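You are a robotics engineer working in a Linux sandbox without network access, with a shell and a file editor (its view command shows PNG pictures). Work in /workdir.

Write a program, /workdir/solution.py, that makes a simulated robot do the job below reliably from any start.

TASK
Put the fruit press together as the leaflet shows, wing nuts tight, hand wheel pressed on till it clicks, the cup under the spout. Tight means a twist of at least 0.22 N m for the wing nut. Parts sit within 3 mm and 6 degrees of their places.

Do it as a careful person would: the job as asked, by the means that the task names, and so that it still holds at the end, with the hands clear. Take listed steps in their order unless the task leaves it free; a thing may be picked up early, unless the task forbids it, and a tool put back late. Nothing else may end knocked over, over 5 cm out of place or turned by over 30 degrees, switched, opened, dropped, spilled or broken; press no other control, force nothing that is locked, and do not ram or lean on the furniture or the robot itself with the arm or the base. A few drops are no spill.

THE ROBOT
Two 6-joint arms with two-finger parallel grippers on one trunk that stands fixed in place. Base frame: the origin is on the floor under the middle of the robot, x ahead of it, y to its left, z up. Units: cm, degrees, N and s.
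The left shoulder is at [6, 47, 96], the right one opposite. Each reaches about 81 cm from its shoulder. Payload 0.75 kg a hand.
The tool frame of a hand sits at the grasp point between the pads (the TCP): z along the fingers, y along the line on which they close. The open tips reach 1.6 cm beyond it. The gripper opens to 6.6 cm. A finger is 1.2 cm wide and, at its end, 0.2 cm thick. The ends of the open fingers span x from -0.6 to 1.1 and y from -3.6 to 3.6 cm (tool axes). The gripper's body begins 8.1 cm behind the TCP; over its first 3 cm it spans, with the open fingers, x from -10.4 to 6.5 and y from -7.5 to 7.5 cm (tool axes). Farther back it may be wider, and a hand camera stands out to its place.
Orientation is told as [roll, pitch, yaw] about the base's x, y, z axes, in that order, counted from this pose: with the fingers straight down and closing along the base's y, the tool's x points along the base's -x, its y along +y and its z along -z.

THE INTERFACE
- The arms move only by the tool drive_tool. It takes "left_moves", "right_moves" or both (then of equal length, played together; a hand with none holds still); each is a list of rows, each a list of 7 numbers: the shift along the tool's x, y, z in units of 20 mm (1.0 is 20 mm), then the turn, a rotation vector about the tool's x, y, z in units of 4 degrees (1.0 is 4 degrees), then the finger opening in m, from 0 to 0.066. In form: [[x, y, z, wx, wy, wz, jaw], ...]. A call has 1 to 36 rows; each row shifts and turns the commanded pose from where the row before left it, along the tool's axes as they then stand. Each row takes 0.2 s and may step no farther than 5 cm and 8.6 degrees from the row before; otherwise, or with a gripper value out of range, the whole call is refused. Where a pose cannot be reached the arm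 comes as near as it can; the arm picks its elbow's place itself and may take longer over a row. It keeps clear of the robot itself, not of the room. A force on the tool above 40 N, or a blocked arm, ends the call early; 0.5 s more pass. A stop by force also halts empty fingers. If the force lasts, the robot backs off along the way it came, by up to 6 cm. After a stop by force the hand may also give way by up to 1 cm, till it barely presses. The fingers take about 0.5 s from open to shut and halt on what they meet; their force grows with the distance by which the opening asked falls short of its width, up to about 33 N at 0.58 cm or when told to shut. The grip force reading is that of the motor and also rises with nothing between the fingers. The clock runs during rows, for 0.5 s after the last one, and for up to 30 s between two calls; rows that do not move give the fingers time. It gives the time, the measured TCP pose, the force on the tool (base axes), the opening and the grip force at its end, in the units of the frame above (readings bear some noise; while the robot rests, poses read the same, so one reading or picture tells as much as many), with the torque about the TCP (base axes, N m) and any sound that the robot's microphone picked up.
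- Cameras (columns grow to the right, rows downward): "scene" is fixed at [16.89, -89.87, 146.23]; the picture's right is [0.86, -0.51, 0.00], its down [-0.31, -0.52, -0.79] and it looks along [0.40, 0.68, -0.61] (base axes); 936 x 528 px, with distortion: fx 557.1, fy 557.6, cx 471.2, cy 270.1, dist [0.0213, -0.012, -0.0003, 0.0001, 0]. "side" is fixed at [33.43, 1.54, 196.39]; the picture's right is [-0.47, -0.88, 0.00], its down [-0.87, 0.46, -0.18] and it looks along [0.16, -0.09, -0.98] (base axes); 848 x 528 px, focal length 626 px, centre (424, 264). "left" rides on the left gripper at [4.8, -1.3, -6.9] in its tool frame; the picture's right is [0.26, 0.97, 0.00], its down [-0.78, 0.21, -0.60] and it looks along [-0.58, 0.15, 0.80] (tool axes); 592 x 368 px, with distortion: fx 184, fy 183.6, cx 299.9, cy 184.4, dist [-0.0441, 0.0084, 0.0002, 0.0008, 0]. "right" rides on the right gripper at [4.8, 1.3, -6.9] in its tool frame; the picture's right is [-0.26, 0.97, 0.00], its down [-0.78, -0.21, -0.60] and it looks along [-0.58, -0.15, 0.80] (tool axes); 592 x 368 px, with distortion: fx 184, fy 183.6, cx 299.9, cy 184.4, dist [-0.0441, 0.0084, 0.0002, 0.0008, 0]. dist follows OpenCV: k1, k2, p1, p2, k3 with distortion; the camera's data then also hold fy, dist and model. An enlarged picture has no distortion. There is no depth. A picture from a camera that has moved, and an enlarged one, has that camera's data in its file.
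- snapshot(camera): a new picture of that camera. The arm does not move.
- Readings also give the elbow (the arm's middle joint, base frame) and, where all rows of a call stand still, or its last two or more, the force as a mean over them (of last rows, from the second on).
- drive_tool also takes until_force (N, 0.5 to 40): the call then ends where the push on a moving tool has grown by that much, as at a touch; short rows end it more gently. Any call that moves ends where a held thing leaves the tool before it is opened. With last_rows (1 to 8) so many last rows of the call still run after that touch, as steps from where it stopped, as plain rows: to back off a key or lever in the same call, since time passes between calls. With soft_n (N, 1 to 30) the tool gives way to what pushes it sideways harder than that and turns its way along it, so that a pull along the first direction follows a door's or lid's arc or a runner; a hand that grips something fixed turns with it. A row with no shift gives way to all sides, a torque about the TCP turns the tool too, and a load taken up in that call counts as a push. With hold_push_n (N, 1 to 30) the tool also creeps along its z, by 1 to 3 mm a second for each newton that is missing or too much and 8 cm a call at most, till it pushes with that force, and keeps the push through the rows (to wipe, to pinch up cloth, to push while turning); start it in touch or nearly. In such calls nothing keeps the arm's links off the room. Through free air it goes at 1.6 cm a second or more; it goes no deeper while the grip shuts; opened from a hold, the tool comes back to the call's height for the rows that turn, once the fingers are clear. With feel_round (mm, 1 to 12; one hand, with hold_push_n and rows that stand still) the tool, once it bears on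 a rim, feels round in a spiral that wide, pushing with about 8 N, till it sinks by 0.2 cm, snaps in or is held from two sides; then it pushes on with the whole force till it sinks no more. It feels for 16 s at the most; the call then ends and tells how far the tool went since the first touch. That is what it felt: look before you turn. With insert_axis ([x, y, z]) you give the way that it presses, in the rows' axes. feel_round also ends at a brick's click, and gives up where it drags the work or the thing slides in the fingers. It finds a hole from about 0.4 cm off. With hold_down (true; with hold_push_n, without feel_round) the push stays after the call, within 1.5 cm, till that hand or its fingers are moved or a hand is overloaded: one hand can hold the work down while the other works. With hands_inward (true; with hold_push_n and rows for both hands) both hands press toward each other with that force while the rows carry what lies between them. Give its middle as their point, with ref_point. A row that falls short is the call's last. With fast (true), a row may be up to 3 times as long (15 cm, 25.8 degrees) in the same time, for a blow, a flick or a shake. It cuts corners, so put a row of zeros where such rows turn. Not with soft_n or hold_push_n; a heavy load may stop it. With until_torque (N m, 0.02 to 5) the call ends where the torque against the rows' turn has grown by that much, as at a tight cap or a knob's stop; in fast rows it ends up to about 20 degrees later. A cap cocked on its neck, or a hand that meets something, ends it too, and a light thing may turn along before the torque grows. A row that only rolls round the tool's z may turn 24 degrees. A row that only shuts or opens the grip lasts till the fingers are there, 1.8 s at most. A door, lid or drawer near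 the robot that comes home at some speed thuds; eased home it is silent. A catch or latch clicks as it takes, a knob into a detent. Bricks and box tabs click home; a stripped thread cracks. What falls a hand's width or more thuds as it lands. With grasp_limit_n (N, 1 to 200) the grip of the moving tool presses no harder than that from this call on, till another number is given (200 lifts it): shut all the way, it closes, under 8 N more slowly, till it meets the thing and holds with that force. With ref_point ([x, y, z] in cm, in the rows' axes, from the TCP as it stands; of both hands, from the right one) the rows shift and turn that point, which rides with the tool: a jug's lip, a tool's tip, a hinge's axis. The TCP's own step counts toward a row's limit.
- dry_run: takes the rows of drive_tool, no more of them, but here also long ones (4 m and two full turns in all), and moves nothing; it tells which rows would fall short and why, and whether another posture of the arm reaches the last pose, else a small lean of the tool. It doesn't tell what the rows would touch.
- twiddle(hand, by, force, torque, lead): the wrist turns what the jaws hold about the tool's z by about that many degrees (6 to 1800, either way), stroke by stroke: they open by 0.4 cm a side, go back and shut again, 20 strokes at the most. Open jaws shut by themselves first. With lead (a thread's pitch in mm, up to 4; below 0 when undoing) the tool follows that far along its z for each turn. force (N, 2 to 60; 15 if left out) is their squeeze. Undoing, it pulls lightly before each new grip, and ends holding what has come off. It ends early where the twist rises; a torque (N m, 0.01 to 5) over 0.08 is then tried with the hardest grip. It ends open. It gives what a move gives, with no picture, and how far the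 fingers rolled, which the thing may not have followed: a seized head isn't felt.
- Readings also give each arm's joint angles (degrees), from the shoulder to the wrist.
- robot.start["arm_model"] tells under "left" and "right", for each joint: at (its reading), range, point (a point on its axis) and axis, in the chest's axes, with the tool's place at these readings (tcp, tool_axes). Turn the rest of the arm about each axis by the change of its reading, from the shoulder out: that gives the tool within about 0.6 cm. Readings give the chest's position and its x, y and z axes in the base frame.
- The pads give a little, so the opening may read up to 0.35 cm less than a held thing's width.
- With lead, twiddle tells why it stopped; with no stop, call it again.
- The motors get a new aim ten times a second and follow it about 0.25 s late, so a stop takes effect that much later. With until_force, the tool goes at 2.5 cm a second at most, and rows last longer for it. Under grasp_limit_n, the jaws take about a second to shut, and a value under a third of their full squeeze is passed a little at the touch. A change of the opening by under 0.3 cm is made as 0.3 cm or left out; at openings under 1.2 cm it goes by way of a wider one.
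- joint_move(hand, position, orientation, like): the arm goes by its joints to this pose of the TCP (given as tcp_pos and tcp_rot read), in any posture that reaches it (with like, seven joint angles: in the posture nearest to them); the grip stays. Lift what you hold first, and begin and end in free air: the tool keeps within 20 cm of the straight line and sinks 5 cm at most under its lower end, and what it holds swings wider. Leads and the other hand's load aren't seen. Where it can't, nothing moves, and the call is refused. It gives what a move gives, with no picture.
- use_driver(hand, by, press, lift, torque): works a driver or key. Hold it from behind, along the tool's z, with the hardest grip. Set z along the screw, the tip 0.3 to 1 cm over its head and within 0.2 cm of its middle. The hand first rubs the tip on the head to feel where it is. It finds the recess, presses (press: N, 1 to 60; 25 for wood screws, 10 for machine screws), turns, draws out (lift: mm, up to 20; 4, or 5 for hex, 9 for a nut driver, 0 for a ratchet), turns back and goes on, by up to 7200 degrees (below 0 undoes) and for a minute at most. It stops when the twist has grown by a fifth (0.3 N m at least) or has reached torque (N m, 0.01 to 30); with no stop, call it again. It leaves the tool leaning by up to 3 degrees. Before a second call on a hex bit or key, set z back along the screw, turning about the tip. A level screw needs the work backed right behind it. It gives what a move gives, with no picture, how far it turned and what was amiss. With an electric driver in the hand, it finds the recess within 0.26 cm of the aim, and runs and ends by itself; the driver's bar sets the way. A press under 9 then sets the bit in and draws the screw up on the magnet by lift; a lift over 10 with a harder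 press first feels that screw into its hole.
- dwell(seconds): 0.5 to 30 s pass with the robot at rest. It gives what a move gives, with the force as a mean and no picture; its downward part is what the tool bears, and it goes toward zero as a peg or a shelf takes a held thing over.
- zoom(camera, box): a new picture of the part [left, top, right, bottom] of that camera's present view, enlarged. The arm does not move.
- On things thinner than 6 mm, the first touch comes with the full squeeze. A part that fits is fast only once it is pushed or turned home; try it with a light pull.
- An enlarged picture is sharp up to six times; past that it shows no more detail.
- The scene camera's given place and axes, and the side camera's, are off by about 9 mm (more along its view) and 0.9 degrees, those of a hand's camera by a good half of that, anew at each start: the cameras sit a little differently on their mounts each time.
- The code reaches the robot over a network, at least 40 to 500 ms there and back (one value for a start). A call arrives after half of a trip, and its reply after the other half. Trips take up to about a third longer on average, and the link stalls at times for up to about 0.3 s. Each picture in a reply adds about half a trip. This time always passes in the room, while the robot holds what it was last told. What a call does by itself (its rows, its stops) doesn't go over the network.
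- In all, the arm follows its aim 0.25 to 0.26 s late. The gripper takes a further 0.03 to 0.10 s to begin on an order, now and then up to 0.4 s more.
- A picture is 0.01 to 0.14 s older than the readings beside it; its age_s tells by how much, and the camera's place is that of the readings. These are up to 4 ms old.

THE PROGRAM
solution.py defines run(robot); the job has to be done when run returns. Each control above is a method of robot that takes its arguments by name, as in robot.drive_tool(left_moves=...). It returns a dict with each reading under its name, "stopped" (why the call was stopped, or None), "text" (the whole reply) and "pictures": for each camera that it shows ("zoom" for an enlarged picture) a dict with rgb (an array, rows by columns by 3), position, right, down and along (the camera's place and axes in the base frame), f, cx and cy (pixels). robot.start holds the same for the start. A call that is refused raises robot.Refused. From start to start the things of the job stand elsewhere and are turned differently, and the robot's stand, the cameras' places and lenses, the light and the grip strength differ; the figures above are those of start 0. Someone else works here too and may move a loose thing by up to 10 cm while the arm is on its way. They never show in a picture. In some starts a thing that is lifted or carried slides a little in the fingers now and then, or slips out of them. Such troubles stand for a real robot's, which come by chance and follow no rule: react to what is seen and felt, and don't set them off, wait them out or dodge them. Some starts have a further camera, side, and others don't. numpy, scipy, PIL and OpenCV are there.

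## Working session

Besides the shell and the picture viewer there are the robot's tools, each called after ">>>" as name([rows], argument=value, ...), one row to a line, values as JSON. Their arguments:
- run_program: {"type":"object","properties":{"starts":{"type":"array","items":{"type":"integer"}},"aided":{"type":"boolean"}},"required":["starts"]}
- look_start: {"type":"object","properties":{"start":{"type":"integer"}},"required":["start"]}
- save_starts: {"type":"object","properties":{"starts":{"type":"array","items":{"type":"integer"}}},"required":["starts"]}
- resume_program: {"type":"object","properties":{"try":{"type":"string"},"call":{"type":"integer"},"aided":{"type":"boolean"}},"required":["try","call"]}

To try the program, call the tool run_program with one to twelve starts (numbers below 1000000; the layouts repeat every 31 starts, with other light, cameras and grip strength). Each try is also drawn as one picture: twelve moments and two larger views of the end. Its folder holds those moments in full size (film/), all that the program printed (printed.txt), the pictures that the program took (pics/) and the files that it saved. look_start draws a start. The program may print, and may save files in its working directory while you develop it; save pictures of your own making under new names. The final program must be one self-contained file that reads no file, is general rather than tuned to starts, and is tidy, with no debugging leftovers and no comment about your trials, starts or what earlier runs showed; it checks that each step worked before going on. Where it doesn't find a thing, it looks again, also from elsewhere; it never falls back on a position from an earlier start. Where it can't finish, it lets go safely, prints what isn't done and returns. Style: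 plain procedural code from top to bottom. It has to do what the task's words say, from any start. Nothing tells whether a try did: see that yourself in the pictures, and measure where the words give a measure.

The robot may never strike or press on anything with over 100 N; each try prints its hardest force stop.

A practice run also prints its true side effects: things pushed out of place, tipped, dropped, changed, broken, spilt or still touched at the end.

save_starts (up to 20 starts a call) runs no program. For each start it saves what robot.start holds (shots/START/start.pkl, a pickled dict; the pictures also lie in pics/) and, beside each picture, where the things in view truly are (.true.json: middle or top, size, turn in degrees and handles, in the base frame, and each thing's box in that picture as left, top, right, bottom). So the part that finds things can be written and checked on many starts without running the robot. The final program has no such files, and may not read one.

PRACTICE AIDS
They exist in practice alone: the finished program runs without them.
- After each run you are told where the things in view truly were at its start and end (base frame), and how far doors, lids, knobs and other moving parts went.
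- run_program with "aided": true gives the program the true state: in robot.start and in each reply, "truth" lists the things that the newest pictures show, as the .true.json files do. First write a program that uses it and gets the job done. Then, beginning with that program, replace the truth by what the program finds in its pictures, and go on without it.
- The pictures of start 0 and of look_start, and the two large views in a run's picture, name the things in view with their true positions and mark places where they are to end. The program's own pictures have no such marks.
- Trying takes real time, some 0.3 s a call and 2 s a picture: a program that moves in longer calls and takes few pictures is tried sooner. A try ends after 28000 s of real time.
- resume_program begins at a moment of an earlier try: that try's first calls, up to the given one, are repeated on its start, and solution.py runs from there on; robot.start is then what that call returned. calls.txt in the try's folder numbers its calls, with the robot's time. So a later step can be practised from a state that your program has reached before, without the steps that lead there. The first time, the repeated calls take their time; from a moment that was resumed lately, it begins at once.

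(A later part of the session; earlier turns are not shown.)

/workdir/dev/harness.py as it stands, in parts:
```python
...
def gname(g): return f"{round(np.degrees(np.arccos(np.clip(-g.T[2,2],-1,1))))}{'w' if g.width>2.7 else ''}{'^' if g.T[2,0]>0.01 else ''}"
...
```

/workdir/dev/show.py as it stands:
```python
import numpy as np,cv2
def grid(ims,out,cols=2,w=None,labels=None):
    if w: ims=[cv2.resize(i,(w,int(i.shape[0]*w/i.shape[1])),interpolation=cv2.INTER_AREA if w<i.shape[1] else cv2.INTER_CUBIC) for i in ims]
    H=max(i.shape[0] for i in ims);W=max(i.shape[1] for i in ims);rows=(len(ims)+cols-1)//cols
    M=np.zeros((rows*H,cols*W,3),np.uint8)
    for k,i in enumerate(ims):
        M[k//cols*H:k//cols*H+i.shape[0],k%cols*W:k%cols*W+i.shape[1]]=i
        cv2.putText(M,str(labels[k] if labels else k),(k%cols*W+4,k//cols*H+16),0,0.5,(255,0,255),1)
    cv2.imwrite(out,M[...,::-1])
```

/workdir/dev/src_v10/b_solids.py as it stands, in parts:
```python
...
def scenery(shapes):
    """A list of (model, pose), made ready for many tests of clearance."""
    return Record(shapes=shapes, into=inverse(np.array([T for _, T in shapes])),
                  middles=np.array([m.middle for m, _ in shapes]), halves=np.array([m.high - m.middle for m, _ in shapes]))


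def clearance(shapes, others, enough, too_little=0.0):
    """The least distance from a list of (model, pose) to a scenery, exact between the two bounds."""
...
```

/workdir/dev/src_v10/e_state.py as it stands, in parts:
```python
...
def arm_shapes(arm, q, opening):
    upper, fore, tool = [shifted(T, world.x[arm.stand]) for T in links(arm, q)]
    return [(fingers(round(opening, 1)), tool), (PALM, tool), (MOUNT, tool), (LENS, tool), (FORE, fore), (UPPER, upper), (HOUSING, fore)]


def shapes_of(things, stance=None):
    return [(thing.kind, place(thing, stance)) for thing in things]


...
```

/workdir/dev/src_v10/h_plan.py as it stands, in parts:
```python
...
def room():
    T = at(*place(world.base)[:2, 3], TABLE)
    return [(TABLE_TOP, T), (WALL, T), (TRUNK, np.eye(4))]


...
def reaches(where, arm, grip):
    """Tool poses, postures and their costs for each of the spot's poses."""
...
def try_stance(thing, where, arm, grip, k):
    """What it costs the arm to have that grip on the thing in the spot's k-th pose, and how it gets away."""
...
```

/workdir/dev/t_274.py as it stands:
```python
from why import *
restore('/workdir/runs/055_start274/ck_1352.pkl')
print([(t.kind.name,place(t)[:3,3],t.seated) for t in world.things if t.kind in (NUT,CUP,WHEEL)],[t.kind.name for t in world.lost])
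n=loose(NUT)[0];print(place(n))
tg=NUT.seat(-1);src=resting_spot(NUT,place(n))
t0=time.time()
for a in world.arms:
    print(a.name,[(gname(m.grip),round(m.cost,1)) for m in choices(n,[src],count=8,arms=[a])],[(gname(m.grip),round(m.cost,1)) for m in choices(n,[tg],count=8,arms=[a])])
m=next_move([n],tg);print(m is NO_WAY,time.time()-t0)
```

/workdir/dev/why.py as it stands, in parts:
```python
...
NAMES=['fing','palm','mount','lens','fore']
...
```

```bash
cd /workdir/dev; cat src/j_look.py src/e_state.py; cat why.py harness.py
```

```text
# ---------------------------------------------------------------- looking

OUTLOOKS = np.array([[10.0, -19, 102, 0, 107, -48], [17, -1, 87, 0, 107, -58], [56, 10, 58, 0, 91, 21], [50, -12, 89, 0, 79, 11]])
WEDGED = [(0, 0, 0), (0.6, -9, 0), (1.0, -12.5, 0), (1.15, -16, 0), (1.3, -20, 0), (0.6, 9, 0), (1.0, 13, 0), (1.0, 0, 8.5), (1.0, 0, -8.5)]
IN_GROOVE = [(0, 0, 0), (0.1, 9, 0), (0.1, -9, 0)]
SLIPS = [pose(turns(1, turn), [x, 0, z]) for turn in range(-30, 31, 10) for x, z in ((0, 0), (0.8, 0), (-0.8, 0), (0, 0.8), (0, -0.8))]
SHIFTING = np.array([0.5, 0.5, 0.1, 1, 1, 6])
LOOSE_PARTS = [YOKE, WHEEL, HOOP, STRAINER, CUP, NUT, NUT, SLEEVE, SLEEVE]


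def take_view(camera, points=None):
    """A new picture, enlarged round the points if there are any."""
    if points is None:
        picture = world.robot.snapshot(camera=camera.name)['pictures'][camera.name]
    else:
        size = camera.lens.size
        uv = np.clip(project(camera.lens, apply(inverse(place(camera)), points)), 0, size)
        extent = size * np.clip(np.max(np.ptp(uv, axis=0) / size), 1 / 6, 1)
        corner = np.clip((uv.min(0) + uv.max(0) - extent) / 2, 0, size - extent)
        picture = world.robot.zoom(camera=camera.name, box=np.r_[corner, corner + extent].round().tolist())['pictures']['zoom']
    world.P[camera.slot, camera.slot] += np.diag(np.repeat([0.004, 0.015] if camera.hand else [0.01, 0.003], 3) ** 2)
    return make_view(camera, picture)


def fit(thing, view, least=0.45):
    """Measure the thing and believe the result if its edges agree; None if the view does not show it."""
    found = measure(thing, view)
    if found and found.count > 30:
        if found.quality > least and found.surprise < 7:
            believe(found)
            return True
        return False


def ball(centre, radius):
    return centre + radius * np.vstack([np.eye(3), -np.eye(3)])


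def outline(kind, T, margin=1.15):
    return apply(T, kind.middle + (kind.skin[::7] - kind.middle) * margin)


def shows(camera, thing, stance=None):
    """How many of the thing's marks the camera sees, counted up to a hundred."""
    return len(visible_marks(thing, camera, camera.lens, stance or present_stance(), 100)[0])


def agreement(thing, T, views, sigma=STANDING):
    """How well the thing's edges agree with the views if it lies at about T."""
    before = thing.T, world.x.copy(), world.P.copy()
    reseat(thing, T, sigma)
    fits = [found for found in (measure(thing, view) for view in views) if found and found.count > 30]
    thing.T, world.x, world.P = before
    return np.average([found.quality for found in fits], weights=[found.scale for found in fits]) if fits else 0


def nut_poses(T):
    """A lying nut rolls onto one wing or the other, and a standing one spins."""
    if abs(wrap(lean(T), 180)) < 20:
        return [T @ at(yaw=a) for a in range(0, 180, 20)], [0.1, 0.1, 0.15, 1, 1, 8]
    ground = at(*T[:2, 3], TABLE, heading(T[:3, 2]) + 90) @ at(y=-0.9)
    return [nearest_alike(NUT, ground @ rest, T) for rest in NUT.rests[:4]], [0.25, 0.25, 0.02, 0.1, 0.1, 6]


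def stave_poses(T):
    """A stave in a pocket or a rack stands upright on the floor, or leans wedged between the walls."""
    sockets = [(place(world.base) @ pocket(k), WEDGED) for k in range(10)]
    for rack in [place(thing) for thing in world.things if thing.kind is RACK]:
        sockets.append((rack @ at(np.clip(apply(inverse(rack) @ T, STAVE.middle)[0], -12, 12), 0, RACK_FLOOR), IN_GROOVE))
    poses = [nearest_alike(STAVE, socket @ pose(rot([x, y, 0]), Z * rise), T) for socket, ways in sockets
             if norm(apply(socket, STAVE.middle) - apply(T, STAVE.middle)) < 2.2 for rise, x, y in ways]
    return poses, [0.1, 0.1, 0.12, 1.5, 1.5, 2]


def nearest_alike(kind, T, other):
    return max(T @ np.array(kind.alike), key=lambda same: np.sum((same * other)[:3, :3]))


def reconsider(thing, views):
    """Of the poses that a part may have taken unseen, go on with the one that fits best."""
    T = place(thing)
    poses, sigma = nut_poses(T) if thing.kind is NUT else stave_poses(T)
    scores = [agreement(thing, other, views, sigma) for other in poses]
    scores[:1] = [score + 0.04 * (thing.kind is STAVE) for score in scores[:1]]
    if poses and norm(gap(T, poses[np.argmax(scores)]) * [0, 0, 8, 1, 1, 1]) > (10 if thing.kind is NUT else 5):
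        reseat(thing, poses[np.argmax(scores)], sigma)


def regain(thing, views):
    """A held part may have pivoted between the pads and slid along them. Go on with the pose that the views together bear out best."""
    T, start, outcomes = own_pose(thing), (thing.T, world.x, world.P), []
    for slip in [None] + SLIPS:
        thing.T, world.x, world.P = [value.copy() for value in start]
        score, verdicts = 0.1 * len(views) ** 0.5, []
        if slip is not None:
            reseat(thing, at(PAD_X_OFFSET, 0, 0.8) @ slip @ at(-PAD_X_OFFSET, 0, -0.8) @ T, np.zeros(6), thing.hand)
            doubt(thing, [0.35, 0.08, 0.35, 1.2, 5, 1.2])
            score = -0.03 * norm(gap(np.eye(4), slip) * [1, 1, 1, 0.1, 0.1, 0.1])
        for view in views:
            found = measure(thing, view)
            if found and found.count > 30:
                score += min(found.count / 120, 1) * (found.quality - 0.25)
                verdicts.append(found.quality > 0.48)
                if verdicts[-1]:
                    believe(found)
        outcomes.append((score, verdicts, thing.T, world.x, world.P))
    _, verdicts, thing.T, world.x, world.P = max(outcomes, key=lambda outcome: outcome[0])
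    return verdicts


def views_of(thing, landmarks, points, cameras):
    """Pictures from those of the cameras that show the thing, with the landmarks in them measured."""
    views = [take_view(camera, points) for camera in cameras if shows(camera, thing) > 35]
    for view in views:
        for landmark in landmarks:
            fit(landmark, view)
    return views


def look(thing, landmarks, points, cameras, play=SHIFTING):
    """Measure the thing and the landmarks round the points, allowing a loose thing that play if it does not fit at once.
    Tells whether it is there, or None if no camera sees its place."""
    views = views_of(thing, landmarks, points, cameras)
    if thing.kind in (NUT, STAVE) and not thing.hand:
        reconsider(thing, views)
    before = world.x, world.P.copy()
    verdicts = [fit(thing, view) for view in views]
    if thing.hand and False in verdicts:
        world.x, world.P = before
        views += views_of(thing, landmarks, points, [camera for camera in world.cameras if camera not in cameras])
        verdicts = regain(thing, sorted(views, key=lambda view: -view.lens.f[0] / norm(place(view.camera)[:3, 3] - place(thing)[:3, 3])))
    elif verdicts.count(False) > verdicts.count(True):
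        doubt(thing, play)
        verdicts = [fit(thing, view, 0.52) for view in views]
    return verdicts.count(True) >= verdicts.count(False) if any(verdict is not None for verdict in verdicts) else None


def fixed_cameras():
    return [camera for camera in world.cameras if not camera.hand]


def sees(camera, points, stance=None, but=None):
    """The share of the points that lie in the camera's open view."""
    return np.mean(in_sight(camera, points, stance or present_stance(), but))


def watch(arm, points, but=None, across=np.zeros(3)):
    """Take the hand to where its camera has the points in open view, if possible looking across that direction."""
    centre, size = points.mean(0), norm(points - points.mean(0)).max()
    azimuth, dip, roll, far = [g.ravel() for g in np.meshgrid(range(0, 360, 20), (10, 25, 40, 55, 70, 85), range(0, 360, 45), (15, 23, 34))]
    sight = turns(2, azimuth) @ turns(1, 90 + dip)
    R = sight @ turns(2, roll) @ turns(1, 18)
    Q = joints_for(arm, pose(R, centre - sight[:, :, 2] * (far + size)[:, None] - R @ arm.camera.T[:3, 3]))
    costs = strain(arm, Q) + norm(Q - arm.q) / 150 + far / 12 + 4 * (sight[:, :, 2] @ across) ** 2 + (not across.any()) * (85 - dip) / 40
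    mate = other_arm(arm)
    others, mates, best = hindrances(arm), scenery(arm_shapes(mate, true_joints(mate), mate.opening)), (np.inf, None)
    for k in np.argsort(costs)[:300]:
        if costs[k] < best[0] and all(clearance(moving_shapes(arm, Q[k]), near, room + 1) > room for near, room in ((mates, 6.5), (others, 3.5))):
            seen = sees(arm.camera, points, {**present_stance(), arm.name: (Q[k] - world.x[arm.error], arm.opening)}, but)
            if seen > 0.4 and costs[k] + 8 * (1 - seen) < best[0]:
                best = costs[k] + 8 * (1 - seen), Q[k]
    if best[1] is not None:
        travel(arm, best[1])
        rest(arm)
    return best[1] is not None


def free_arms(point):
    return sorted([arm for arm in world.arms if not arm.held], key=lambda arm: norm(point - arm.shoulder))


def find(thing, views, area=WORK_AREA, ways=(0,)):
    """Search the views for the thing and look closer at what may be it. If it is there, it joins the world's things."""
    kind, wary, others = thing.kind, len(ways) > 1, scenery(shapes_of(world.things))
    for T, score in search(kind, views, area, ways):
        if score < 0.35:
            break
        frame, spots = ball(apply(T, kind.middle), kind.radius + 2.5), apply(T, kind.spots)
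        if not any(sees(camera, spots) > 0.7 for camera in world.cameras if camera.hand or not wary):
            any(watch(arm, spots) for arm in free_arms(T[:3, 3]))
        close = [take_view(camera, frame) for camera in world.cameras if sees(camera, spots) > 0.7] or views
        guesses = [search(kind, close, T[:2, 3] + [[-3, -3], [3, 3]], [way])[0] for way in ways]
        T, score = max(guesses, key=lambda guess: wary and guess[1] + 3 * agreement(thing, guess[0], close))
        before = world.x, world.P.copy()
        reseat(thing, T, STANDING * np.array([0.3, 0.3, 1, 1, 1, 1]))
        world.things.append(thing)
        verdicts = [fit(thing, view, (0.6 if view.camera.hand else 0.5) if wary else 0.42) for view in close]
        if score > 0.55 and verdicts.count(True) >= max(verdicts.count(False), 1) and clearance(shapes_of([thing]), others, 0, -0.33) > -0.33:
            return True
        world.things.pop()
        world.x, world.P = before
    return False


def overview(move):
    """Pictures of the whole table from the fixed cameras and from several postures of each free arm."""
    views = [take_view(camera) for camera in fixed_cameras()]
    for arm in free_arms(np.zeros(3)):
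        for q in OUTLOOKS * arm.mirror:
            move(arm, q)
            views.append(take_view(arm.camera))
            fit(arm.fingers, views[-1])
        move(arm, PARK)
    return views


def peer_round(thing, views, ways):
    """Look for the thing on those patches of the table that the views show least."""
    grid = np.array([(x, y, TABLE + 1) for x in np.arange(30, 82, 2.0) for y in np.arange(-58, 59, 2.0)])
    space = np.min([distance(m, apply(inverse(T), grid + Z * z)) for m, T in shapes_of(world.things) for z in (0, 4.4)], 0)
    grid = grid[(space > 0.8) & (np.min([norm(grid - arm.shoulder) for arm in world.arms], 0) < 80)]
    need = np.exp(-sum(in_sight(view.camera, grid, view.stance) * 1.0 for view in views))
    close = norm(grid[:, None] - grid) < 5.5
    for _ in range(8):
        k = np.argmax(close @ need)
        patch, need = grid[close[k]], need * ~close[k]
        for arm in free_arms(grid[k]):
            if watch(arm, patch):
                if find(thing, [take_view(arm.camera, apply(at(*grid[k]), ring(9, 0)))], grid[k, :2] + [[-8, -8], [8, 8]], ways):
                    return True
                break
    return False


def locate(thing):
    """Find a lost thing: near where it was, then from other sides, then anywhere."""
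    centre, ways = thing.T[:3, 3], range(len(thing.kind.rests))
    ground = at(*centre[:2], TABLE + 1)
    area, frame = centre[:2] + [[-14, -14], [14, 14]], apply(ground, ring(13 + thing.kind.radius / 2, 0))
    patch, views = apply(ground, ring(4, 0) + ring(10, 0)), []
    for arm in [None] + free_arms(centre) if centre.any() else []:
        if arm is None or watch(arm, patch):
            views += [take_view(camera, frame) for camera in world.cameras if sees(camera, patch) > 0.2]
            if find(thing, views, area, ways):
                return True
    for arm in free_arms(centre):
        park(arm)
    views = overview(travel)
    return find(thing, views, WORK_AREA, ways) or peer_round(thing, views, ways)


def add_thing(kind, T, sigma):
    world.things.append(new_thing(kind, T, sigma))
    return world.things[-1]


def find_base(views):
    guesses = sorted([search(BASE, [view])[0] + (view,) for view in views], key=lambda guess: -guess[1])
    world.base = add_thing(BASE, guesses[0][0], [6, 6, 0.02, 0.1, 0.1, 8])
    if sum(bool(fit(world.base, view, 0.4)) for _, _, view in guesses) < 2:
        raise Setback('the press was not found')


def survey():
    """Look over the table from all sides and find the press and its parts."""
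    for arm in world.arms:
        swing_to(arm, (arm.q + PARK) / 2)
        swing_to(arm, PARK)
    views = overview(swing_to)
    find_base(views)
    press = place(world.base)[:2, 3]
    T, score = search(LEAFLET, views, press + [[12, -25], [32, 25]])[0]
    add_thing(LEAFLET, T if score > 0.6 else at(press[0] + 18, press[1], TABLE), STANDING)
    for kind in [FULL_RACK] * 2 + LOOSE_PARTS:
        thing = new_thing(kind, np.eye(4), STANDING)
        if find(thing, views):
            for view in views if kind is not NUT else []:
                fit(thing, view, 0.5)
            if kind is FULL_RACK:
                thing.kind = RACK
                for slot in RACK_SLOTS:
                    add_thing(STAVE, place(thing) @ slot, [0.3, 0.3, 0.03, 1, 1, 2])
        else:
            world.lost.append(thing)
    for thing in list(world.lost):
        if peer_round(thing, views, (0,)):
            world.lost.remove(thing)
        else:
            reseat(thing, np.eye(4), STANDING)


# ---------------------------------------------------------------- what is known of the room
# One Kalman filter holds the errors of the cameras' mounts, of the arms' readings and of every thing's pose.

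world = Record()
JOINT_ERROR = [0.7, 0.7, 0.7, 2.0, 2.0, 2.0]
JOINT_SLACK = np.array([0.1, 0.16, 0.16, 0.45, 0.45, 0.45])
STANDING = [1.5, 1.5, 0.02, 0.1, 0.1, 8.0]


def reserve(sigma):
    slot = slice(len(world.x), len(world.x) + len(sigma))
    world.x = np.r_[world.x, np.zeros(len(sigma))]
    world.P = np.pad(world.P, (0, len(sigma)))
    world.P[slot, slot] = np.diag(np.square(sigma))
    return slot


def new_thing(kind, T, sigma, hand=None):
    thing = Record(kind=kind, slot=reserve(np.zeros(6)), seated=False)
    reseat(thing, T, sigma, hand)
    return thing


def reseat(thing, T, sigma, hand=None):
    """Start the thing's estimate afresh; T and sigma are in the room's axes, or in the tool's of a hand."""
    thing.T, thing.hand = T, hand
    world.x[thing.slot] = world.P[thing.slot] = world.P[:, thing.slot] = 0
    world.P[thing.slot, thing.slot] = np.diag(np.square(sigma))


def tie(thing, carrier, T, sigma):
    """Start the thing's estimate afresh at the pose T on the carrier, off by sigma in the carrier's axes."""
    reseat(thing, place(carrier) @ T, np.zeros(6))
    J, own = sway(carrier, thing.T[:3, 3]), np.kron(np.eye(2), place(carrier)[:3, :3]) * sigma
    shared = J @ world.P
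    world.P[thing.slot], world.P[:, thing.slot] = shared, shared.T
    world.P[thing.slot, thing.slot] = shared @ J.T + own @ own.T


def doubt(thing, sigma):
    """Widen the thing's estimate by nudges about its origin or, if it is held, about the TCP."""
    spread = about(np.eye(6), own_pose(thing)[:3, 3] * bool(thing.hand)) * sigma
    world.P[thing.slot, thing.slot] += spread @ spread.T


def lose(thing):
    """The thing is no longer where it was thought to be; it has to be looked for round there."""
    reseat(thing, place(thing), STANDING)
    thing.seated = False
    world.things.remove(thing)
    world.lost.append(thing)
    for arm in world.arms:
        arm.held = None if arm.held is thing else arm.held


def true_joints(arm, stance=None):
    return (stance[arm.name][0] if stance else arm.q) + world.x[arm.error] + world.x[arm.slack]


def tool_pose(arm, stance=None):
    return shifted(forward(arm, true_joints(arm, stance)), world.x[arm.stand])


def own_pose(thing):
    return nudged(thing.T, world.x[thing.slot])


def place(thing, stance=None):
    return tool_pose(thing.hand, stance) @ own_pose(thing) if thing.hand else own_pose(thing)


def sway(thing, centre, stance=None):
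    """How a point fixed to the thing is nudged by each number of the filter."""
    J = np.zeros((6, len(world.x)))
    own, carrier = np.eye(6), np.eye(4)
    if thing.hand:
        arm, carrier = thing.hand, tool_pose(thing.hand, stance)
        J[:, arm.error] = J[:, arm.slack] = about(jacobian(arm, true_joints(arm, stance)), centre - carrier[:3, 3])
        J[:3, arm.stand] = np.eye(3)
        own = np.kron(np.eye(2), carrier[:3, :3])
    J[:, thing.slot] = about(own, centre - apply(carrier, own_pose(thing)[:3, 3]))
    return J


def about(nudges, lever):
    return np.vstack([nudges[:3] + np.radians(np.cross(nudges[3:].T, lever)).T, nudges[3:]])


def loosen(arm, travel):
    """The play in the joints is known less well the farther they have moved."""
    kept = np.exp(-(travel + 0.2 * travel.max()) / 60)
    world.x[arm.slack] *= kept
    world.P[arm.slack] *= kept[:, None]
    world.P[:, arm.slack] *= kept
    world.P[arm.slack, arm.slack] += np.diag(JOINT_SLACK ** 2 * (1 - kept ** 2))


def arm_shapes(arm, q, opening):
    upper, fore, tool = [shifted(T, world.x[arm.stand]) for T in links(arm, q)]
    return [(fingers(round(opening, 1)), tool), (PALM, tool), (MOUNT, tool), (LENS, tool), (FORE, fore), (UPPER, upper), (HOUSING, fore)]


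def shapes_of(things, stance=None):
    return [(thing.kind, place(thing, stance)) for thing in things]


def camera_pose(picture):
    axes = np.array([picture['right'], picture['down'], picture['along']]).T
    return pose(Rotation.from_matrix(axes).as_matrix(), picture['position'])


def set_up(robot):
    start = robot.start
    world.robot, world.x, world.P = robot, np.zeros(0), np.zeros((0, 0))
    world.arms, world.cameras, world.things, world.lost, world.failures = [], [], [], [], []
    world.random = np.random.default_rng(0)
    for name, side in (('right', 1), ('left', -1)):
        shoulder = np.add(start['chest position'], start['arm_model'][name]['point'][1])
        arm = Record(name=name, mirror=np.array([side, 1, 1, side, 1, side]), shoulder=shoulder, held=None, bias=np.zeros(6), astray=False,
                     error=reserve(JOINT_ERROR), slack=reserve(JOINT_SLACK), stand=reserve([0.25, 0.25, 0.25]))
        arm.q, arm.opening, arm.jaw = read_joints(arm, start), start[name + '_finger_gap'], 6.6
        arm.fingers = new_thing(None, np.eye(4), [0.03, 0.03, 0.03, 0.1, 0.1, 0.1], arm)
        world.arms.append(arm)
    for name, picture in start['pictures'].items():
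        arm = next((arm for arm in world.arms if arm.name == name), None)
        if arm:
            mount = inverse(forward(arm, arm.q)) @ camera_pose(picture)
            camera = arm.camera = new_thing(None, mount, [0.35, 0.35, 0.35, 0.4, 0.4, 0.4], arm)
        else:
            camera = new_thing(None, camera_pose(picture), [0.8, 0.8, 0.8, 0.7, 0.7, 0.7])
        camera.name, camera.lens, camera.tables = name, lens_of(picture), []
        world.cameras.append(camera)


def lens_of(picture):
    return Record(f=np.array([picture['f'], picture.get('fy', picture['f'])]), size=np.array(picture['rgb'].shape[1::-1]),
                  centre=np.array([picture['cx'], picture['cy']]) - 0.5, dist=picture.get('dist'))
from harness import *
NAMES=['fing','palm','mount','lens','fore']
def why(thing,where,arm,label=''):
    out=[]
    for g in thing.kind.grips:
        tools,Q,c=reaches(where,arm,g)
        if not np.isfinite(c.min()): continue
        s=stance_at(thing,where,arm,g)
        if s: out.append(f'{gname(g)}={s.cost:.1f}');continue
        k=c.argmin();oth=[t for t in world.things if t is not thing];sh=arm_shapes(arm,Q[k],g.opening)[:5]
        O=list(zip([t.kind.name for t in oth]+['table','wall','trunk','self'],shapes_of(oth)+room()+[(thing.kind,where.places[k])]))
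        d,n=min((clearance([a],scenery([o]),2)-(0.5 if i else 0),NAMES[i]+'/'+on) for i,a in enumerate(sh) for on,o in O)
        out.append(f'{gname(g)}:{n}{d:.1f}')
    print(label,arm.name,' '.join(out))
def things(kind): return [t for t in world.things if t.kind is kind]
# development harness: logging, overlays, checkpoints
from load import load
load(globals())
import pickle,time,os,sys,glob,traceback,builtins
np.set_printoptions(precision=2,suppress=True,linewidth=200)
G=globals();DEV=Record(n=0,pic=0,t0=time.time(),log=None,views=[],save=True,truth={},reply=None)
def log(*a):
    if DEV.log is None: DEV.log=open('log.txt','a')
    builtins.print(f'[{DEV.n}]',*[np.round(x,2) if isinstance(x,(float,np.floating,np.ndarray)) else x for x in a],file=DEV.log,flush=True)
NAMED={k:v for k,v in G.items() if isinstance(v,Record) and hasattr(v,'planes')}
NAMED['NO_WAY']=NO_WAY
class P_(pickle.Pickler):
    def persistent_id(s,o):
        if isinstance(o,Record):
            for k,v in NAMED.items():
                if o is v: return k
        if isinstance(o,Proxy): return 'robot'
        if isinstance(o,Record) and hasattr(o,'take'): return 'move'
class U_(pickle.Unpickler):
    def persistent_load(s,k): return NAMED.get(k)
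    def find_class(s,m,n): return Record if n in('Record','SimpleNamespace') else super().find_class(m,n)
def checkpoint(label,extra=None):
    with open(f'ck_{DEV.n}.pkl','wb') as f: P_(f).dump((vars(world),DEV.n,extra))
    log('== CHECKPOINT',label,f'real {time.time()-DEV.t0:.0f} cpu {time.process_time():.0f} mem {__import__("resource").getrusage(0).ru_maxrss//1000}')
def restore(path,robot=None):
    w,DEV.n,extra=U_(open(path,'rb')).load();vars(world).update(w);world.robot=robot;[vars(a).setdefault('bias',np.zeros(6)) for a in world.arms];return extra
class Proxy:
    def __init__(s,r): s._r=r;s.start=r.start;s.Refused=r.Refused
    def __getattr__(s,k):
        def f(**a):
            try: r=getattr(s._r,k)(**a)
            except s._r.Refused as e: log('REFUSED',k,str(e)[:200]);raise
            DEV.n+=1;DEV.reply=r
            if 'truth' in r and k in('zoom','snapshot'): DEV.truth=r['truth']
            if k not in('zoom','snapshot'):
                h=a.get('hand') or ('left' if 'left_moves' in a else 'right')
                builtins.print(DEV.n,round(r['t'],1),'<'.join(f.name for f in traceback.extract_stack()[-3:-10:-1] if f.name not in('w','<lambda>','drive','follow','<listcomp>'))[:50],h[0],r[h+'_tcp_pos'],r[h+'_tcp_rot'],'F',r[h+'_ft_force'],r[h+'_ft_torque'],r[h+'_finger_gap'],r['stopped'] or '',file=open('readings.txt','a'))
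            head='\n'.join(l for l in r['text'].split('\n') if not l.startswith(('t:','left_','right_','chest','left joints allow','right joints allow','stops so far')))
            if k not in('zoom','snapshot') and (r['stopped'] or head.strip()): log('TEXT',k,r['stopped'],head[:400].replace('\n',' | '))
            return r
        return f
DEV.verbose=False
_mv=make_view
def make_view(camera,picture):
    flush();v=_mv(camera,picture);v.rgb=picture['rgb'];v.n=DEV.n;v.things=[];DEV.views.append(v);return v
def draw(v,things,scale=1):
    im=v.rgb.copy() if scale==1 else cv2.resize(v.rgb,None,fx=scale,fy=scale,interpolation=cv2.INTER_CUBIC)
    for t in things:
        P,D=visible_marks(t,v.camera,v.lens,v.stance,600)
        uv=project(v.lens,apply(inverse(place(v.camera,v.stance)),P))
        for u in (uv+0.5)*scale-0.5: cv2.circle(im,(int(u[0]*16),int(u[1]*16)),10,(255,0,255),-1,cv2.LINE_AA,4)
    return im
def flush():
    DEV.views.clear()
_measure=measure
def measure(thing,view):
    f=_measure(thing,view)
    if f and DEV.fits: log('  fit',view.camera.name,f'f{view.lens.f[0]:.0f}',thing.kind.name if thing.kind else 'fingers',f.count,f'q{f.quality:.2f} s{f.surprise:.1f}',f.nudge)
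    return f
DEV.fits=False
_fit=fit
def fit(thing,view,*a):
    r=_fit(thing,view,*a)
    if DEV.save and hasattr(view,'rgb') and DEV.fits:
        view.things.append(thing);os.makedirs('ov',exist_ok=True)
        cv2.imwrite(f'ov/{view.n}.jpg',draw(view,view.things)[...,::-1],[1,88])
    return r
def gname(g): return f"{round(np.degrees(np.arccos(np.clip(-g.T[2,2],-1,1))))}{'w' if g.width>2.7 else ''}{'^' if g.T[2,0]>0.01 else ''}"
def inventory():
    for t in world.things: log(' ',t.kind.name,place(t)[:3,3],round(heading(place(t)[:,0])),'seated'*t.seated)
def guarded(f,robot):
    try: f(Proxy(robot))
    except Exception: log(traceback.format_exc());print(traceback.format_exc()[-600:])
    log(f'END real {time.time()-DEV.t0:.0f} cpu {time.process_time():.0f}')
_fb=find_base
def find_base(views):
    with open('views.pkl','wb') as f: P_(f).dump((vars(world),DEV.n,views))
    _fb(views)
_search=search
def search(kind,views,area=WORK_AREA,ways=(0,)):
    t0=time.process_time();R=_search(kind,views,area,ways)
    if kind is not BASE: log(' search',kind.name,len(views),'|'.join(f'{T[0,3]:.1f},{T[1,3]:.1f},{T[2,3]:.1f} {heading(T[:,0]):.0f} s{q:.2f}' for T,q in R[:2]),f'{time.process_time()-t0:.1f}s')
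    return R
_fit2=fit
def fit(thing,view,*a):
    r=_fit2(thing,view,*a)
    if r is False and DEV.bad and hasattr(view,'rgb') and thing.kind:
        os.makedirs('bad',exist_ok=True);f=DEV.last;n=f'bad/{view.n}_{view.camera.name}_{thing.kind.name}'
        log('  misfit',view.camera.name,thing.kind.name,f.count,f'q{f.quality:.2f} s{f.surprise:.1f}',f.nudge)
        x,P=world.x,world.P;believe(f);cv2.imwrite(n+'.jpg',draw(view,[thing])[...,::-1],[1,85]);world.x,world.P=x,P
    return r
DEV.bad=True
_measure2=measure
def measure(thing,view):
    DEV.last=_measure2(thing,view);return DEV.last
```

```bash
cd /workdir/dev; sed -i "s#^print(\[(t.kind.name#world.failures=[]\nprint([(t.kind.name#" t_274.py; time python t_274.py
```

```text
[('wheel', array([ 43.12, -43.75,  74.03]), False), ('cup', array([39.15, -0.77, 73.99]), False), ('nut', array([60.22,  5.17, 93.13]), True), ('nut', array([46.71,  5.21, 74.83]), False)] []
[[-0.79  0.29  0.54 46.71]
 [ 0.51 -0.19  0.84  5.21]
 [ 0.34  0.94  0.   74.83]
 [ 0.    0.    0.    1.  ]]
right [] [('90w', np.float64(0.3)), ('90w', np.float64(0.3)), ('90w', np.float64(0.4)), ('80w', np.float64(0.4)), ('80w', np.float64(0.5)), ('100w', np.float64(0.6)), ('100w', np.float64(0.6)), ('100w', np.float64(0.7))]
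left [] []
True 0.9505548477172852
real	0m1.435s
user	0m1.347s
sys	0m0.084s
```

```bash
cd /workdir/dev; cat src/d_parts.py; python lg.py 055_start274 1150 1400 | tail -60
```

```text
# ---------------------------------------------------------------- the press and its parts

TABLE = 74.0
TRAY_FLOOR, POCKET_TOP, POCKET_RADIUS = 5.53, 7.45, 5.525
POST_Y, POST_TOP, COLUMN_TOP = 9.8, 20.12, 11.79
PAD_X, PAD_TOP = -12.19, 0.23
HOOP_HOME, YOKE_HOME = 13.45, 15.58
STAVE_LENGTH, SLEEVE_LENGTH, BEAM_LOW, BEAM_TOP, PIN_FOOT, PIN_TOP = 9.0, 6.0, 2.21, 3.54, 9.3, 10.6
RACK_FLOOR, RACK_DEPTH, STAVE_ROUNDING = 0.8, 1.73, 0.15
RACK_SLOTS = [at(5.2 * k, 0, RACK_FLOOR) for k in range(-2, 3)]
SIDEWAYS = pose(turns(0, 90))


def base_solids():
    solids = [drum(8.48, 5.28, TRAY_FLOOR, marked=False), drum(8.48, 5.28, 6.79, bore=8.07), circle(8.07, TRAY_FLOOR),
              drum(3.48, 0, PAD_TOP, PAD_X), box(PAD_X + 3.3, 0, -0.87, 0.87, 0, PAD_TOP),
              box(-11.16, -8.2, -1.05, 1.05, 5.28, TRAY_FLOOR)]
    for k in range(10):
        solids += [box(r, r + 0.29, -0.85, 0.85, TRAY_FLOOR, POCKET_TOP, at(yaw=18 + 36 * k)) for r in (4.61, 6.15)]
        solids += [prism([(5.4, -0.22), (6.28, -0.5), (6.28, 0.5), (5.4, 0.22)], TRAY_FLOOR, 7.4, at(yaw=36 * k))]
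    for side in (1, -1):
        y = side * POST_Y
        solids += [drum(0.4, COLUMN_TOP, POST_TOP, 0, y), drum(1.29, 6.6, COLUMN_TOP, 0, y, r_top=1.09),
                   box(-1.3, 1.3, y - 1.3, y + 1.3, 0.6, 6.6), box(-4.29, 4.29, y - 1.56, y + 1.56, 0, 0.6),
                   box(-11.16, -8.2, side * 1.05, side * 1.48, 5.28, 6.66)]
    return solids


def part(name, solids, colour, spots, rests=(np.eye(4),), swing=180, weight=0.3):
    """spots show the part's colour and the halo beside them does not; rests are its ways to lie."""
    m = model(*solids, name=name, colour=colour, spots=np.array(spots, float), rests=rests, swing=swing, weight=weight)
    halo = np.vstack([m.spots + apply(at(yaw=a), X * r) for r in (1, 1.7, 2.6, 3.5) for a in range(0, 360, 30)])
    halo = halo[np.abs(distance(m, halo) - 1.1) < 0.4]
    m.halo = halo[np.random.default_rng(0).permutation(len(halo))[:16]]
    return m


def ring(r, z, n=8):
    return [(r * np.cos(a), r * np.sin(a), z) for a in (np.arange(n) + 0.5) * 2 * np.pi / n]


def rack_solids():
    return [box(-12.76, 12.76, -3.38, 3.38, 0, 0.75)] + [box(-12.76, 12.76, y, y + 0.84, 0.75, 2.53) for y in (0.63, -1.47)]


def stave_solid(place=np.eye(4)):
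    return box(-1.356, 1.356, -0.456, 0.456, 0.044, STAVE_LENGTH - 0.044, place)


WING = [(0.8, 0.0), (1.72, 0.85), (1.75, 2.07), (1.32, 2.22), (0.62, 1.1)]
FLAT, PRONE = at(0, 0.9, 0.84) @ SIDEWAYS, at(0, 0.9, 1.26) @ pose(turns(0, 118.6))
BASE = part('base', base_solids(), 'green', ring(7.5, 6, 6) + [(0, 0, 5.5), (-10.5, 0, 6), (PAD_X - 2, 0, 0)] +
            [(x, side * POST_Y, z) for side in (1, -1) for x, z in ((-3, 0), (3, 0), (0, 10))], swing=30)
LEAFLET = part('leaflet', [prism([(0, 0.7), (18, 0), (15, 26.6)], -21, 21, SIDEWAYS, marked=False),
                           line((0, -21, 0.7), (0, 21, 0.7)), line((15, -21, 26.6), (15, 21, 26.6)),
                           line((0, -21, 0.7), (15, -21, 26.6)), line((0, 21, 0.7), (15, 21, 26.6))],
               'pale', [(15 * s, y, 0.7 + 26 * s) for s in (0.03, 0.3, 0.6) for y in (-20, -10, 0, 10, 20)], swing=20)
RACK = part('rack', rack_solids(), 'slate', [(x, y, 0.7) for x in (-11, -4, 4, 11) for y in (-2.4, 2.4)])
FULL_RACK = part('rack', rack_solids() + [stave_solid(slot) for slot in RACK_SLOTS], 'slate', RACK.spots)
STAVE = part('stave', [stave_solid()], 'oak', [(0, 0, z) for z in (3, 4.5, 6, 7.5, 8.5)],
             (np.eye(4), at(0, 4.5, 0.5) @ SIDEWAYS, at(-4.5, 0, 1.4) @ pose(turns(1, 90))))
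STRAINER = part('strainer', [drum(4.41, 0, 0.2), drum(0.79, 0.2, 3.0)], 'pale', ring(4, 0.2) + ring(2, 0.2, 4), weight=1.2)
HOOP = part('hoop', [drum(6.6, 0, 1.5, bore=4.76)], 'pale', ring(5.7, 1.5, 12), weight=1.1)
SLEEVE = part('sleeve', [drum(1.0, 0, SLEEVE_LENGTH, bore=0.44)], 'pale', ring(0.72, SLEEVE_LENGTH, 6),
              (np.eye(4), at(0, 3, 1) @ SIDEWAYS))
YOKE = part('yoke', [box(-11.37, 11.37, -1.29, 1.29, BEAM_LOW, BEAM_TOP), drum(1.59, 2.18, 4.15), drum(4.47, 0, 0.5),
                     drum(0.63, 0.5, 8.92), drum(0.9, 8.92, PIN_FOOT), drum(0.47, PIN_FOOT, PIN_TOP),
                     circle(0.46, BEAM_TOP, POST_Y), circle(0.46, BEAM_TOP, -POST_Y)],
            'red', [(x, 0, 3) for x in (-10.8, -8, -5.5, -3, 3, 5.5, 8, 10.8)], weight=4.7)
NUT = part('nut', [drum(0.84, 0, 1.1, bore=0.48)] + [prism(WING, -0.23, 0.23, at(yaw=a) @ SIDEWAYS) for a in (0, 180)],
           'brass', [(x, 0, z) for x, z in ((-1.4, 1.5), (-1, 0.8), (0, 0.5), (1, 0.8), (1.4, 1.5))],
           (FLAT, FLAT @ at(yaw=20), FLAT @ at(yaw=-20), PRONE, np.eye(4), at(z=2.22) @ pose(turns(0, 180))))
WHEEL = part('wheel', [drum(4.43, 0.51, 1.07, bore=3.87, marked=False), circle(4.15, 0.79, flank=0.46), circle(4.15, 0.79, flank=-0.46),
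                       drum(1.3, 0, 2.43), circle(1.3, 1.36)] + [box(1.2, 3.9, -0.34, 0.34, 0.61, 1.0, at(yaw=90 * k)) for k in range(4)],
             'red', ring(4.15, 0.8, 12) + [(0, 0, 2)], weight=1.7)
CUP = part('cup', [drum(2.6, 0, 3.74, bore=2.51, marked=False), drum(2.74, 3.74, 3.88, bore=2.51), drum(2.6, 0, 0.1, marked=False),
                   circle(2.6, 0), circle(2.51, 0.1)] + [line((0, 0, 0), (0, 0, 3.74), (r, r)) for r in (2.6, -2.6)],
           'enamel', ring(1.2, 3, 6), (np.eye(4), at(0, 1.9, 2.65) @ SIDEWAYS))
BUILT = model(drum(6.6, TRAY_FLOOR, 15), box(-1.3, 1.3, -11.4, 11.4, COLUMN_TOP, POST_TOP), drum(1.5, POST_TOP, YOKE_HOME + PIN_TOP))
ELBOW_ROOM = model(drum(11, 0, 1))

# ---------------------------------------------------------------- the robot's own shape


def finger(side, opening):
    def section(x0, x1, y0, y1, z):
        return [(x, side * (opening / 2 + y), z) for x, y in ((x0, y0), (x1, y0), (x1, y1), (x0, y1))]

    tip, knee = section(-0.11, 0.85, -0.03, 0.18, 1.59), section(-1.98, 2.0, 0.47, 2.32, -3.8)
    root, foot = section(-2.6, 3.0, 0.5, 2.9, -4.9), section(-2.0, 2.5, 0.5, 3.0, -7.8)
    return [loft(tip, knee, marked=False), loft(knee, root, marked=False), loft(root, foot, marked=False),
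            line(tip[0], tip[1]), line(tip[0], knee[0]), line(tip[2], knee[2])]


@lru_cache(maxsize=None)
def fingers(opening):
    return model(*finger(1, opening), *finger(-1, opening))


PALM = model(*[box(*size, marked=False) for size in (
    (-2, 2, -7.7, 7.7, -10.4, -7.8), (-3.7, 3.6, -3, 3, -10.6, -8.1), (-2.7, 2.7, -2.9, 2.9, -22, -10.5))])
MOUNT = model(box(-12.2, -6, -2.3, 2.3, -14.8, -9.6, marked=False), box(-6, -3, -2, 2, -14.5, -11.5, marked=False))
LENS = model(box(3, 6.6, -2.5, 2.5, -9.6, -7.2, marked=False))
FORE = model(drum(3.5, 0, FOREARM + 1, marked=False), drum(5.5, -2, 15, marked=False))
HOUSING = model(drum(5.5, 19, 28, marked=False))
UPPER = model(drum(5.5, 0, UPPER_ARM + 2, marked=False))
TRUNK = model(box(-20, 19, -62, 62, 60, 84, marked=False), box(-8, 8, -6, 6, 84, 170, marked=False))
TABLE_TOP = model(box(-25, 47, -68, 68, -5, 0, marked=False))
WALL = model(box(-70, 60, 69, 80, -10, 80, marked=False))
/workdir/runs/055_start274
[1180] TEXT drive_tool stopped in row 4 (left hand): the force on the tool passed its limit at 40 N 
[1197] TEXT drive_tool stopped in row 1 (left hand): the held thing left the tool
[1260] TEXT drive_tool stopped in row 4 (left hand): the held thing left the tool
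[1352] nut pose [60.21 5.15 93.19] lean 0 roll -0 yaw -136
[1352] inspect nut [0.02 9.81 19.14] lean 0.3 
[1352] swings 198:-0.07o 184:0.05o 170:0.08o 157:0.07o 143:0.00o 129:0.05o 115:0.08o 102:0.11o 88:0.07o 198:-0.06o 173:0.06o 198:-0.09o 184:0.13/1.17 170:0.11/1.17 157:0.13/1.17 143:0.07/1.1
[1352] == CHECKPOINT 19 tighten real 4144 cpu 436 mem 338
[1354] SAY no arm can bring the nut to its place
[1356] SAY no arm can bring the nut to its place
[1358] SAY no arm can bring the nut to its place
[1360] SAY no arm can bring the nut to its place
[1362] SAY no arm can bring the nut to its place
[1364] SAY no arm can bring the nut to its place
[1366] SAY no arm can bring the nut to its place
[1368] SAY no arm can bring the nut to its place
[1370] SAY no arm can bring the nut to its place
[1372] SAY no arm can bring the nut to its place
[1374] SAY no arm can bring the nut to its place
[1374] SAY giving up: the nut could not be put in its place; not done: the right wing nut, the hand wheel, the cup
[1377] END real 4301 cpu 502
```

```bash
cd /workdir/dev; cat >> t_274.py <<'E'
suited=[g for g in NUT.grips if (src.places[:,2,:3]@g.up).max()>0.98]
print(len(suited),len(NUT.grips),src.path)
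for a in world.arms:
    for g in suited:
        tools,Q,c=reaches(src,a,g)
        if not np.isfinite(c.min()): continue
        for k in range(len(c)):
            if np.isfinite(c[k]):
                oth=[t for t in world.things if t is not n];sh=arm_shapes(a,Q[k],g.opening)[:5]
                O=list(zip([t.kind.name for t in oth]+['table','wall','trunk'],shapes_of(oth)+room()))
                d,nm=min((clearance([s],scenery([o]),2)-(0.5 if i else 0),NAMES[i]+'/'+on) for i,s in enumerate(sh) for on,o in O)
                print(a.name,gname(g),k,tools[k][:3,2],round(c[k],1),nm,round(d,2),try_stance(n,src,a,g,k).cost)
E
python t_274.py
```

```text
[('wheel', array([ 43.12, -43.75,  74.03]), False), ('cup', array([39.15, -0.77, 73.99]), False), ('nut', array([60.22,  5.17, 93.13]), True), ('nut', array([46.71,  5.21, 74.83]), False)] []
[[-0.79  0.29  0.54 46.71]
 [ 0.51 -0.19  0.84  5.21]
 [ 0.34  0.94  0.   74.83]
 [ 0.    0.    0.    1.  ]]
right [] [('90w', np.float64(0.3)), ('90w', np.float64(0.3)), ('90w', np.float64(0.4)), ('80w', np.float64(0.4)), ('80w', np.float64(0.5)), ('100w', np.float64(0.6)), ('100w', np.float64(0.6)), ('100w', np.float64(0.7))]
left [] []
True 1.8222966194152832
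30 390 [[0.  0.  1.2]
 [0.  0.  3.2]]
right 118w^ 0 [ 0.1   0.49 -0.86] 2.5 palm/base -0.56 inf
right 118w 0 [ 0.1   0.49 -0.86] 0.5 palm/base -0.51 inf
right 125w^ 0 [ 0.17  0.57 -0.8 ] 2.3 palm/base -0.94 inf
right 125w 0 [ 0.17  0.57 -0.8 ] 0.1 palm/base -0.7 inf
right 130w^ 0 [ 0.22  0.63 -0.75] 2.7 palm/base -1.1 inf
right 130w 0 [ 0.22  0.63 -0.75] 0.3 palm/base -1.03 inf
right 135w^ 0 [ 0.26  0.67 -0.69] 3.1 palm/base -1.23 inf
right 135w 0 [ 0.26  0.67 -0.69] 1.4 palm/base -1.11 inf
right 140w^ 0 [ 0.31  0.72 -0.63] 3.1 mount/table -2.22 inf
right 140w 0 [ 0.31  0.72 -0.63] 2.5 lens/cup -1.64 inf
```

```bash
cd /workdir/dev; cat full.py; cd ../runs; grep -h "nut pose\|MOVE nut\|move nut" 055_start*/log.txt 055_start*/*/log.txt 2>/dev/null | head -5; ls 055_start274
```

```text
# dev runner: the whole job with logs and checkpoints
import harness
from harness import *
from show import grid
def wrap_(name,before=None,after=None):
    f=G[name]
    def w(*a,**k):
        if before: before(*a,**k)
        r=f(*a,**k)
        if after: after(r,*a,**k)
        return r
    G[name]=w
def shots(p,r=3,cams=None,th=()):
    ims=[]
    for c in cams or world.cameras:
        if sees(c,ball(p,1.5))>0.1:
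            v=take_view(c,ball(p,r));ims.append(draw(v,th) if th else v.rgb)
    if ims: grid(ims,f'shot_{DEV.n}.jpg',cols=2,w=700)
def truth_of(thing):
    c=apply(place(thing),thing.kind.middle)
    L=[t for t in DEV.truth or [] if thing.kind.name in t['name'] and 'centre' in t]
    if not L: return ''
    t=min(L,key=lambda t:norm(np.array(t['centre'])-c));return f"truth{np.array(t['centre'])} est{c}"
def say(*a): log('SAY',*a);print(*a)
G['print']=say
wrap_('choose_move',after=lambda r,*a:(lambda m,last:log(f'MOVE {m.thing.kind.name} {m.arm.name} {gname(m.grip)} cost {m.cost:.1f}',place(m.thing)[:2,3],'direct' if last else f'relay {m.put.spot.places[0][:2,3]}','askew',np.round([m.put.spot.costs[m.put.index],lean(m.put.spot.places[m.put.index])],1),'gc',round(m.grip.cost,1),'open',m.take.opening,m.put.opening))(*r))
wrap_('hold',before=lambda arm,thing,grip:log('  held',arm.opening,gap(inverse(grip),inverse(tool_pose(arm))@place(thing))))
wrap_('peck',after=lambda r,m,*a:log('  peck',r,miss_of(m)))
wrap_('lower',after=lambda r,m:log('  lower',r,miss_of(m),DEV.reply[m.arm.name+'_ft_force']))
wrap_('inspect',after=lambda r,t,*p:log('  inspect',t.kind.name,(inverse(place(world.base))@place(t))[:3,3],f'lean {lean(place(t)):.1f}',err_of(t)))
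def err_of(thing):
    B=place(world.base);N=at(*(np.round(B[:2,3]/5)*5),74);c=apply(N@inverse(B)@place(thing),thing.kind.middle)
    L=[t for t in DEV.truth or [] if thing.kind.name in t['name'] and 'centre' in t]
    if not L: return ''
    t=min(L,key=lambda t:norm(np.array(t['centre'])-c));return f"err{c-t['centre']} tilt {t.get('tilt')}/{abs(wrap(lean(place(thing)),180)):.0f}"
wrap_('look_at_seat',after=lambda r,m,c:log('  seat look',r,*[v.camera.name for v in DEV.rec],'doubt',widest_doubt(m),err_of(m.thing)))
import io
DEV.rec=[]
_tv=G['take_view']
def tv_(camera,points=None):
    v=_tv(camera,points);DEV.rec.append(v);return v
G['take_view']=tv_
def slim(v): return Record(camera=v.camera.name,lens=v.lens,stance=v.stance,png=cv2.imencode('.png',v.rgb,[16,1])[1])
def recorded(name):
    f=G[name]
    def w(*a,**k):
        b=io.BytesIO();P_(b).dump(({k:v for k,v in vars(world).items()},[x for x in a if not(isinstance(x,list) and x and hasattr(x[0],'image'))]));n=DEV.n;DEV.rec=[]
        given=[v for x in a if isinstance(x,list) and x and hasattr(x[0],'image') for v in x]
        r=f(*a,**k)
        if DEV.rec and cfg.get('REC',True) and (name=='look' or DEV.step>1):
            os.makedirs('rec',exist_ok=True)
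            st=[fr.name for fr in traceback.extract_stack() if fr.name not in('w','<lambda>')][-5:]
            with open(f'rec/{n}_{name}.pkl','wb') as o: P_(o).dump(dict(state=b.getvalue(),views=[slim(v) for v in DEV.rec],given=[slim(v) for v in given],truth=DEV.truth,stack=st,result=r,after=(world.x,np.diag(world.P).copy())))
        return r
    G[name]=w
recorded('look');recorded('find')
class Slim(P_):
    pass
wrap_('reconsider',after=lambda r,t,v:t.kind is NUT and log('  nut pose',place(t)[:3,3],f'lean {lean(place(t)):.0f} roll {np.degrees(np.arcsin(place(t)[2,0])):.0f} yaw {heading(place(t)[:3,0]):.0f}'))
wrap_('start_thread',after=lambda r,*a:log('  thread',r))
wrap_('press_home',after=lambda r,*a:log('  click',r))
wrap_('lose',before=lambda t:log('  LOSE',t.kind.name,place(t)[:3,3]))
wrap_('locate',after=lambda r,t:log('  LOCATE',t.kind.name,r,place(t)[:3,3]))
wrap_('shove',before=lambda m:log('  SHOVE MOVE',m.arm.name,m.take.spot.path[-1]))
wrap_('rake',before=lambda *a:log('  RAKE MOVE'))
wrap_('peer_round',after=lambda r,t,*a:log('  PEER LOCATE',t.kind.name,r,place(t)[:3,3]))
wrap_('put_aside',before=lambda a:log('  PUT ASIDE'))
wrap_('swing',after=lambda r,arm,side,az,h,jaw,**k:DEV.swings.append(f'{az:.0f}:{r:.2f}' + (f'/{arm.opening:.2f}' if not jaw else 'o')))
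DEV.swings=[]
def once(name):
    """finished top-level calls are remembered so that a resumed run skips them"""
    f=G[name]
    def w(*a,**k):
        if DEV.inside: return f(*a,**k)
        DEV.step+=1
        if DEV.step<=len(DEV.done): return DEV.done[DEV.step-1]
        if DEV.step>DEV.stop: raise Stop
        DEV.inside=True
        try: r=f(*a,**k)
        finally:
            DEV.inside=False
            if DEV.swings: log('  swings',' '.join(DEV.swings));DEV.swings.clear()
        DEV.done.append(r)
        if name=='survey': inventory();log('lost',[t.kind.name for t in world.lost])
        checkpoint(f'{DEV.step} {name}',DEV.done)
        return r
    G[name]=w
class Stop(Exception): pass
DEV.step=0;DEV.done=[];DEV.inside=False;DEV.stop=999
for n in ('survey','pocket_order','install','tighten'): once(n)
cfg={};exec(open('/workdir/dev/cfg.py').read(),globals(),cfg)
def main(robot):
    if robot.start['t']>1:
        DEV.reply=robot.start
        G['set_up']=lambda r:None
        DEV.done=restore(cfg['CK'],robot)
    DEV.stop=cfg.get('STOP',999);DEV.fits=cfg.get('FITS',False)
    G['STEPS']=[(n,G[f.__name__] if f.__name__!='w' else f,*d) for n,f,*d in G['STEPS'] if not any(x in n for x in cfg.get('SKIP',()))]
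    with suppress(Stop):
        if 'hook' in cfg: cfg['hook']()
        harness.run(robot)
def run(robot): guarded(main,robot)
[152] MOVE nut right 118w cost 12.8 [ 70.03 -27.98] relay [ 44.4  -22.85] askew [ 0. 90.] gc 0.6 open 4.6 4.6
[157]   nut pose [ 70.04 -27.98  74.83] lean 90 roll -20 yaw 102
[163]   nut pose [ 70.04 -27.98  74.83] lean 90 roll -20 yaw 102
[185]   nut pose [ 44.4  -22.85  74.84] lean 90 roll 20 yaw 160
[1008] MOVE nut left 90w cost 3.8 [43.75 17.98] direct askew [0. 0.] gc 0.0 open 4.8 4.8
bad
calls.txt
ck_1115.pkl
ck_1352.pkl
ck_237.pkl
ck_277.pkl
ck_331.pkl
ck_369.pkl
ck_412.pkl
ck_45.pkl
ck_451.pkl
ck_512.pkl
ck_583.pkl
ck_635.pkl
ck_828.pkl
ck_83.pkl
ck_865.pkl
ck_903.pkl
ck_940.pkl
ck_984.pkl
film
film.png
log.txt
pics
printed.txt
readings.txt
rec
solution.py
views.pkl
```

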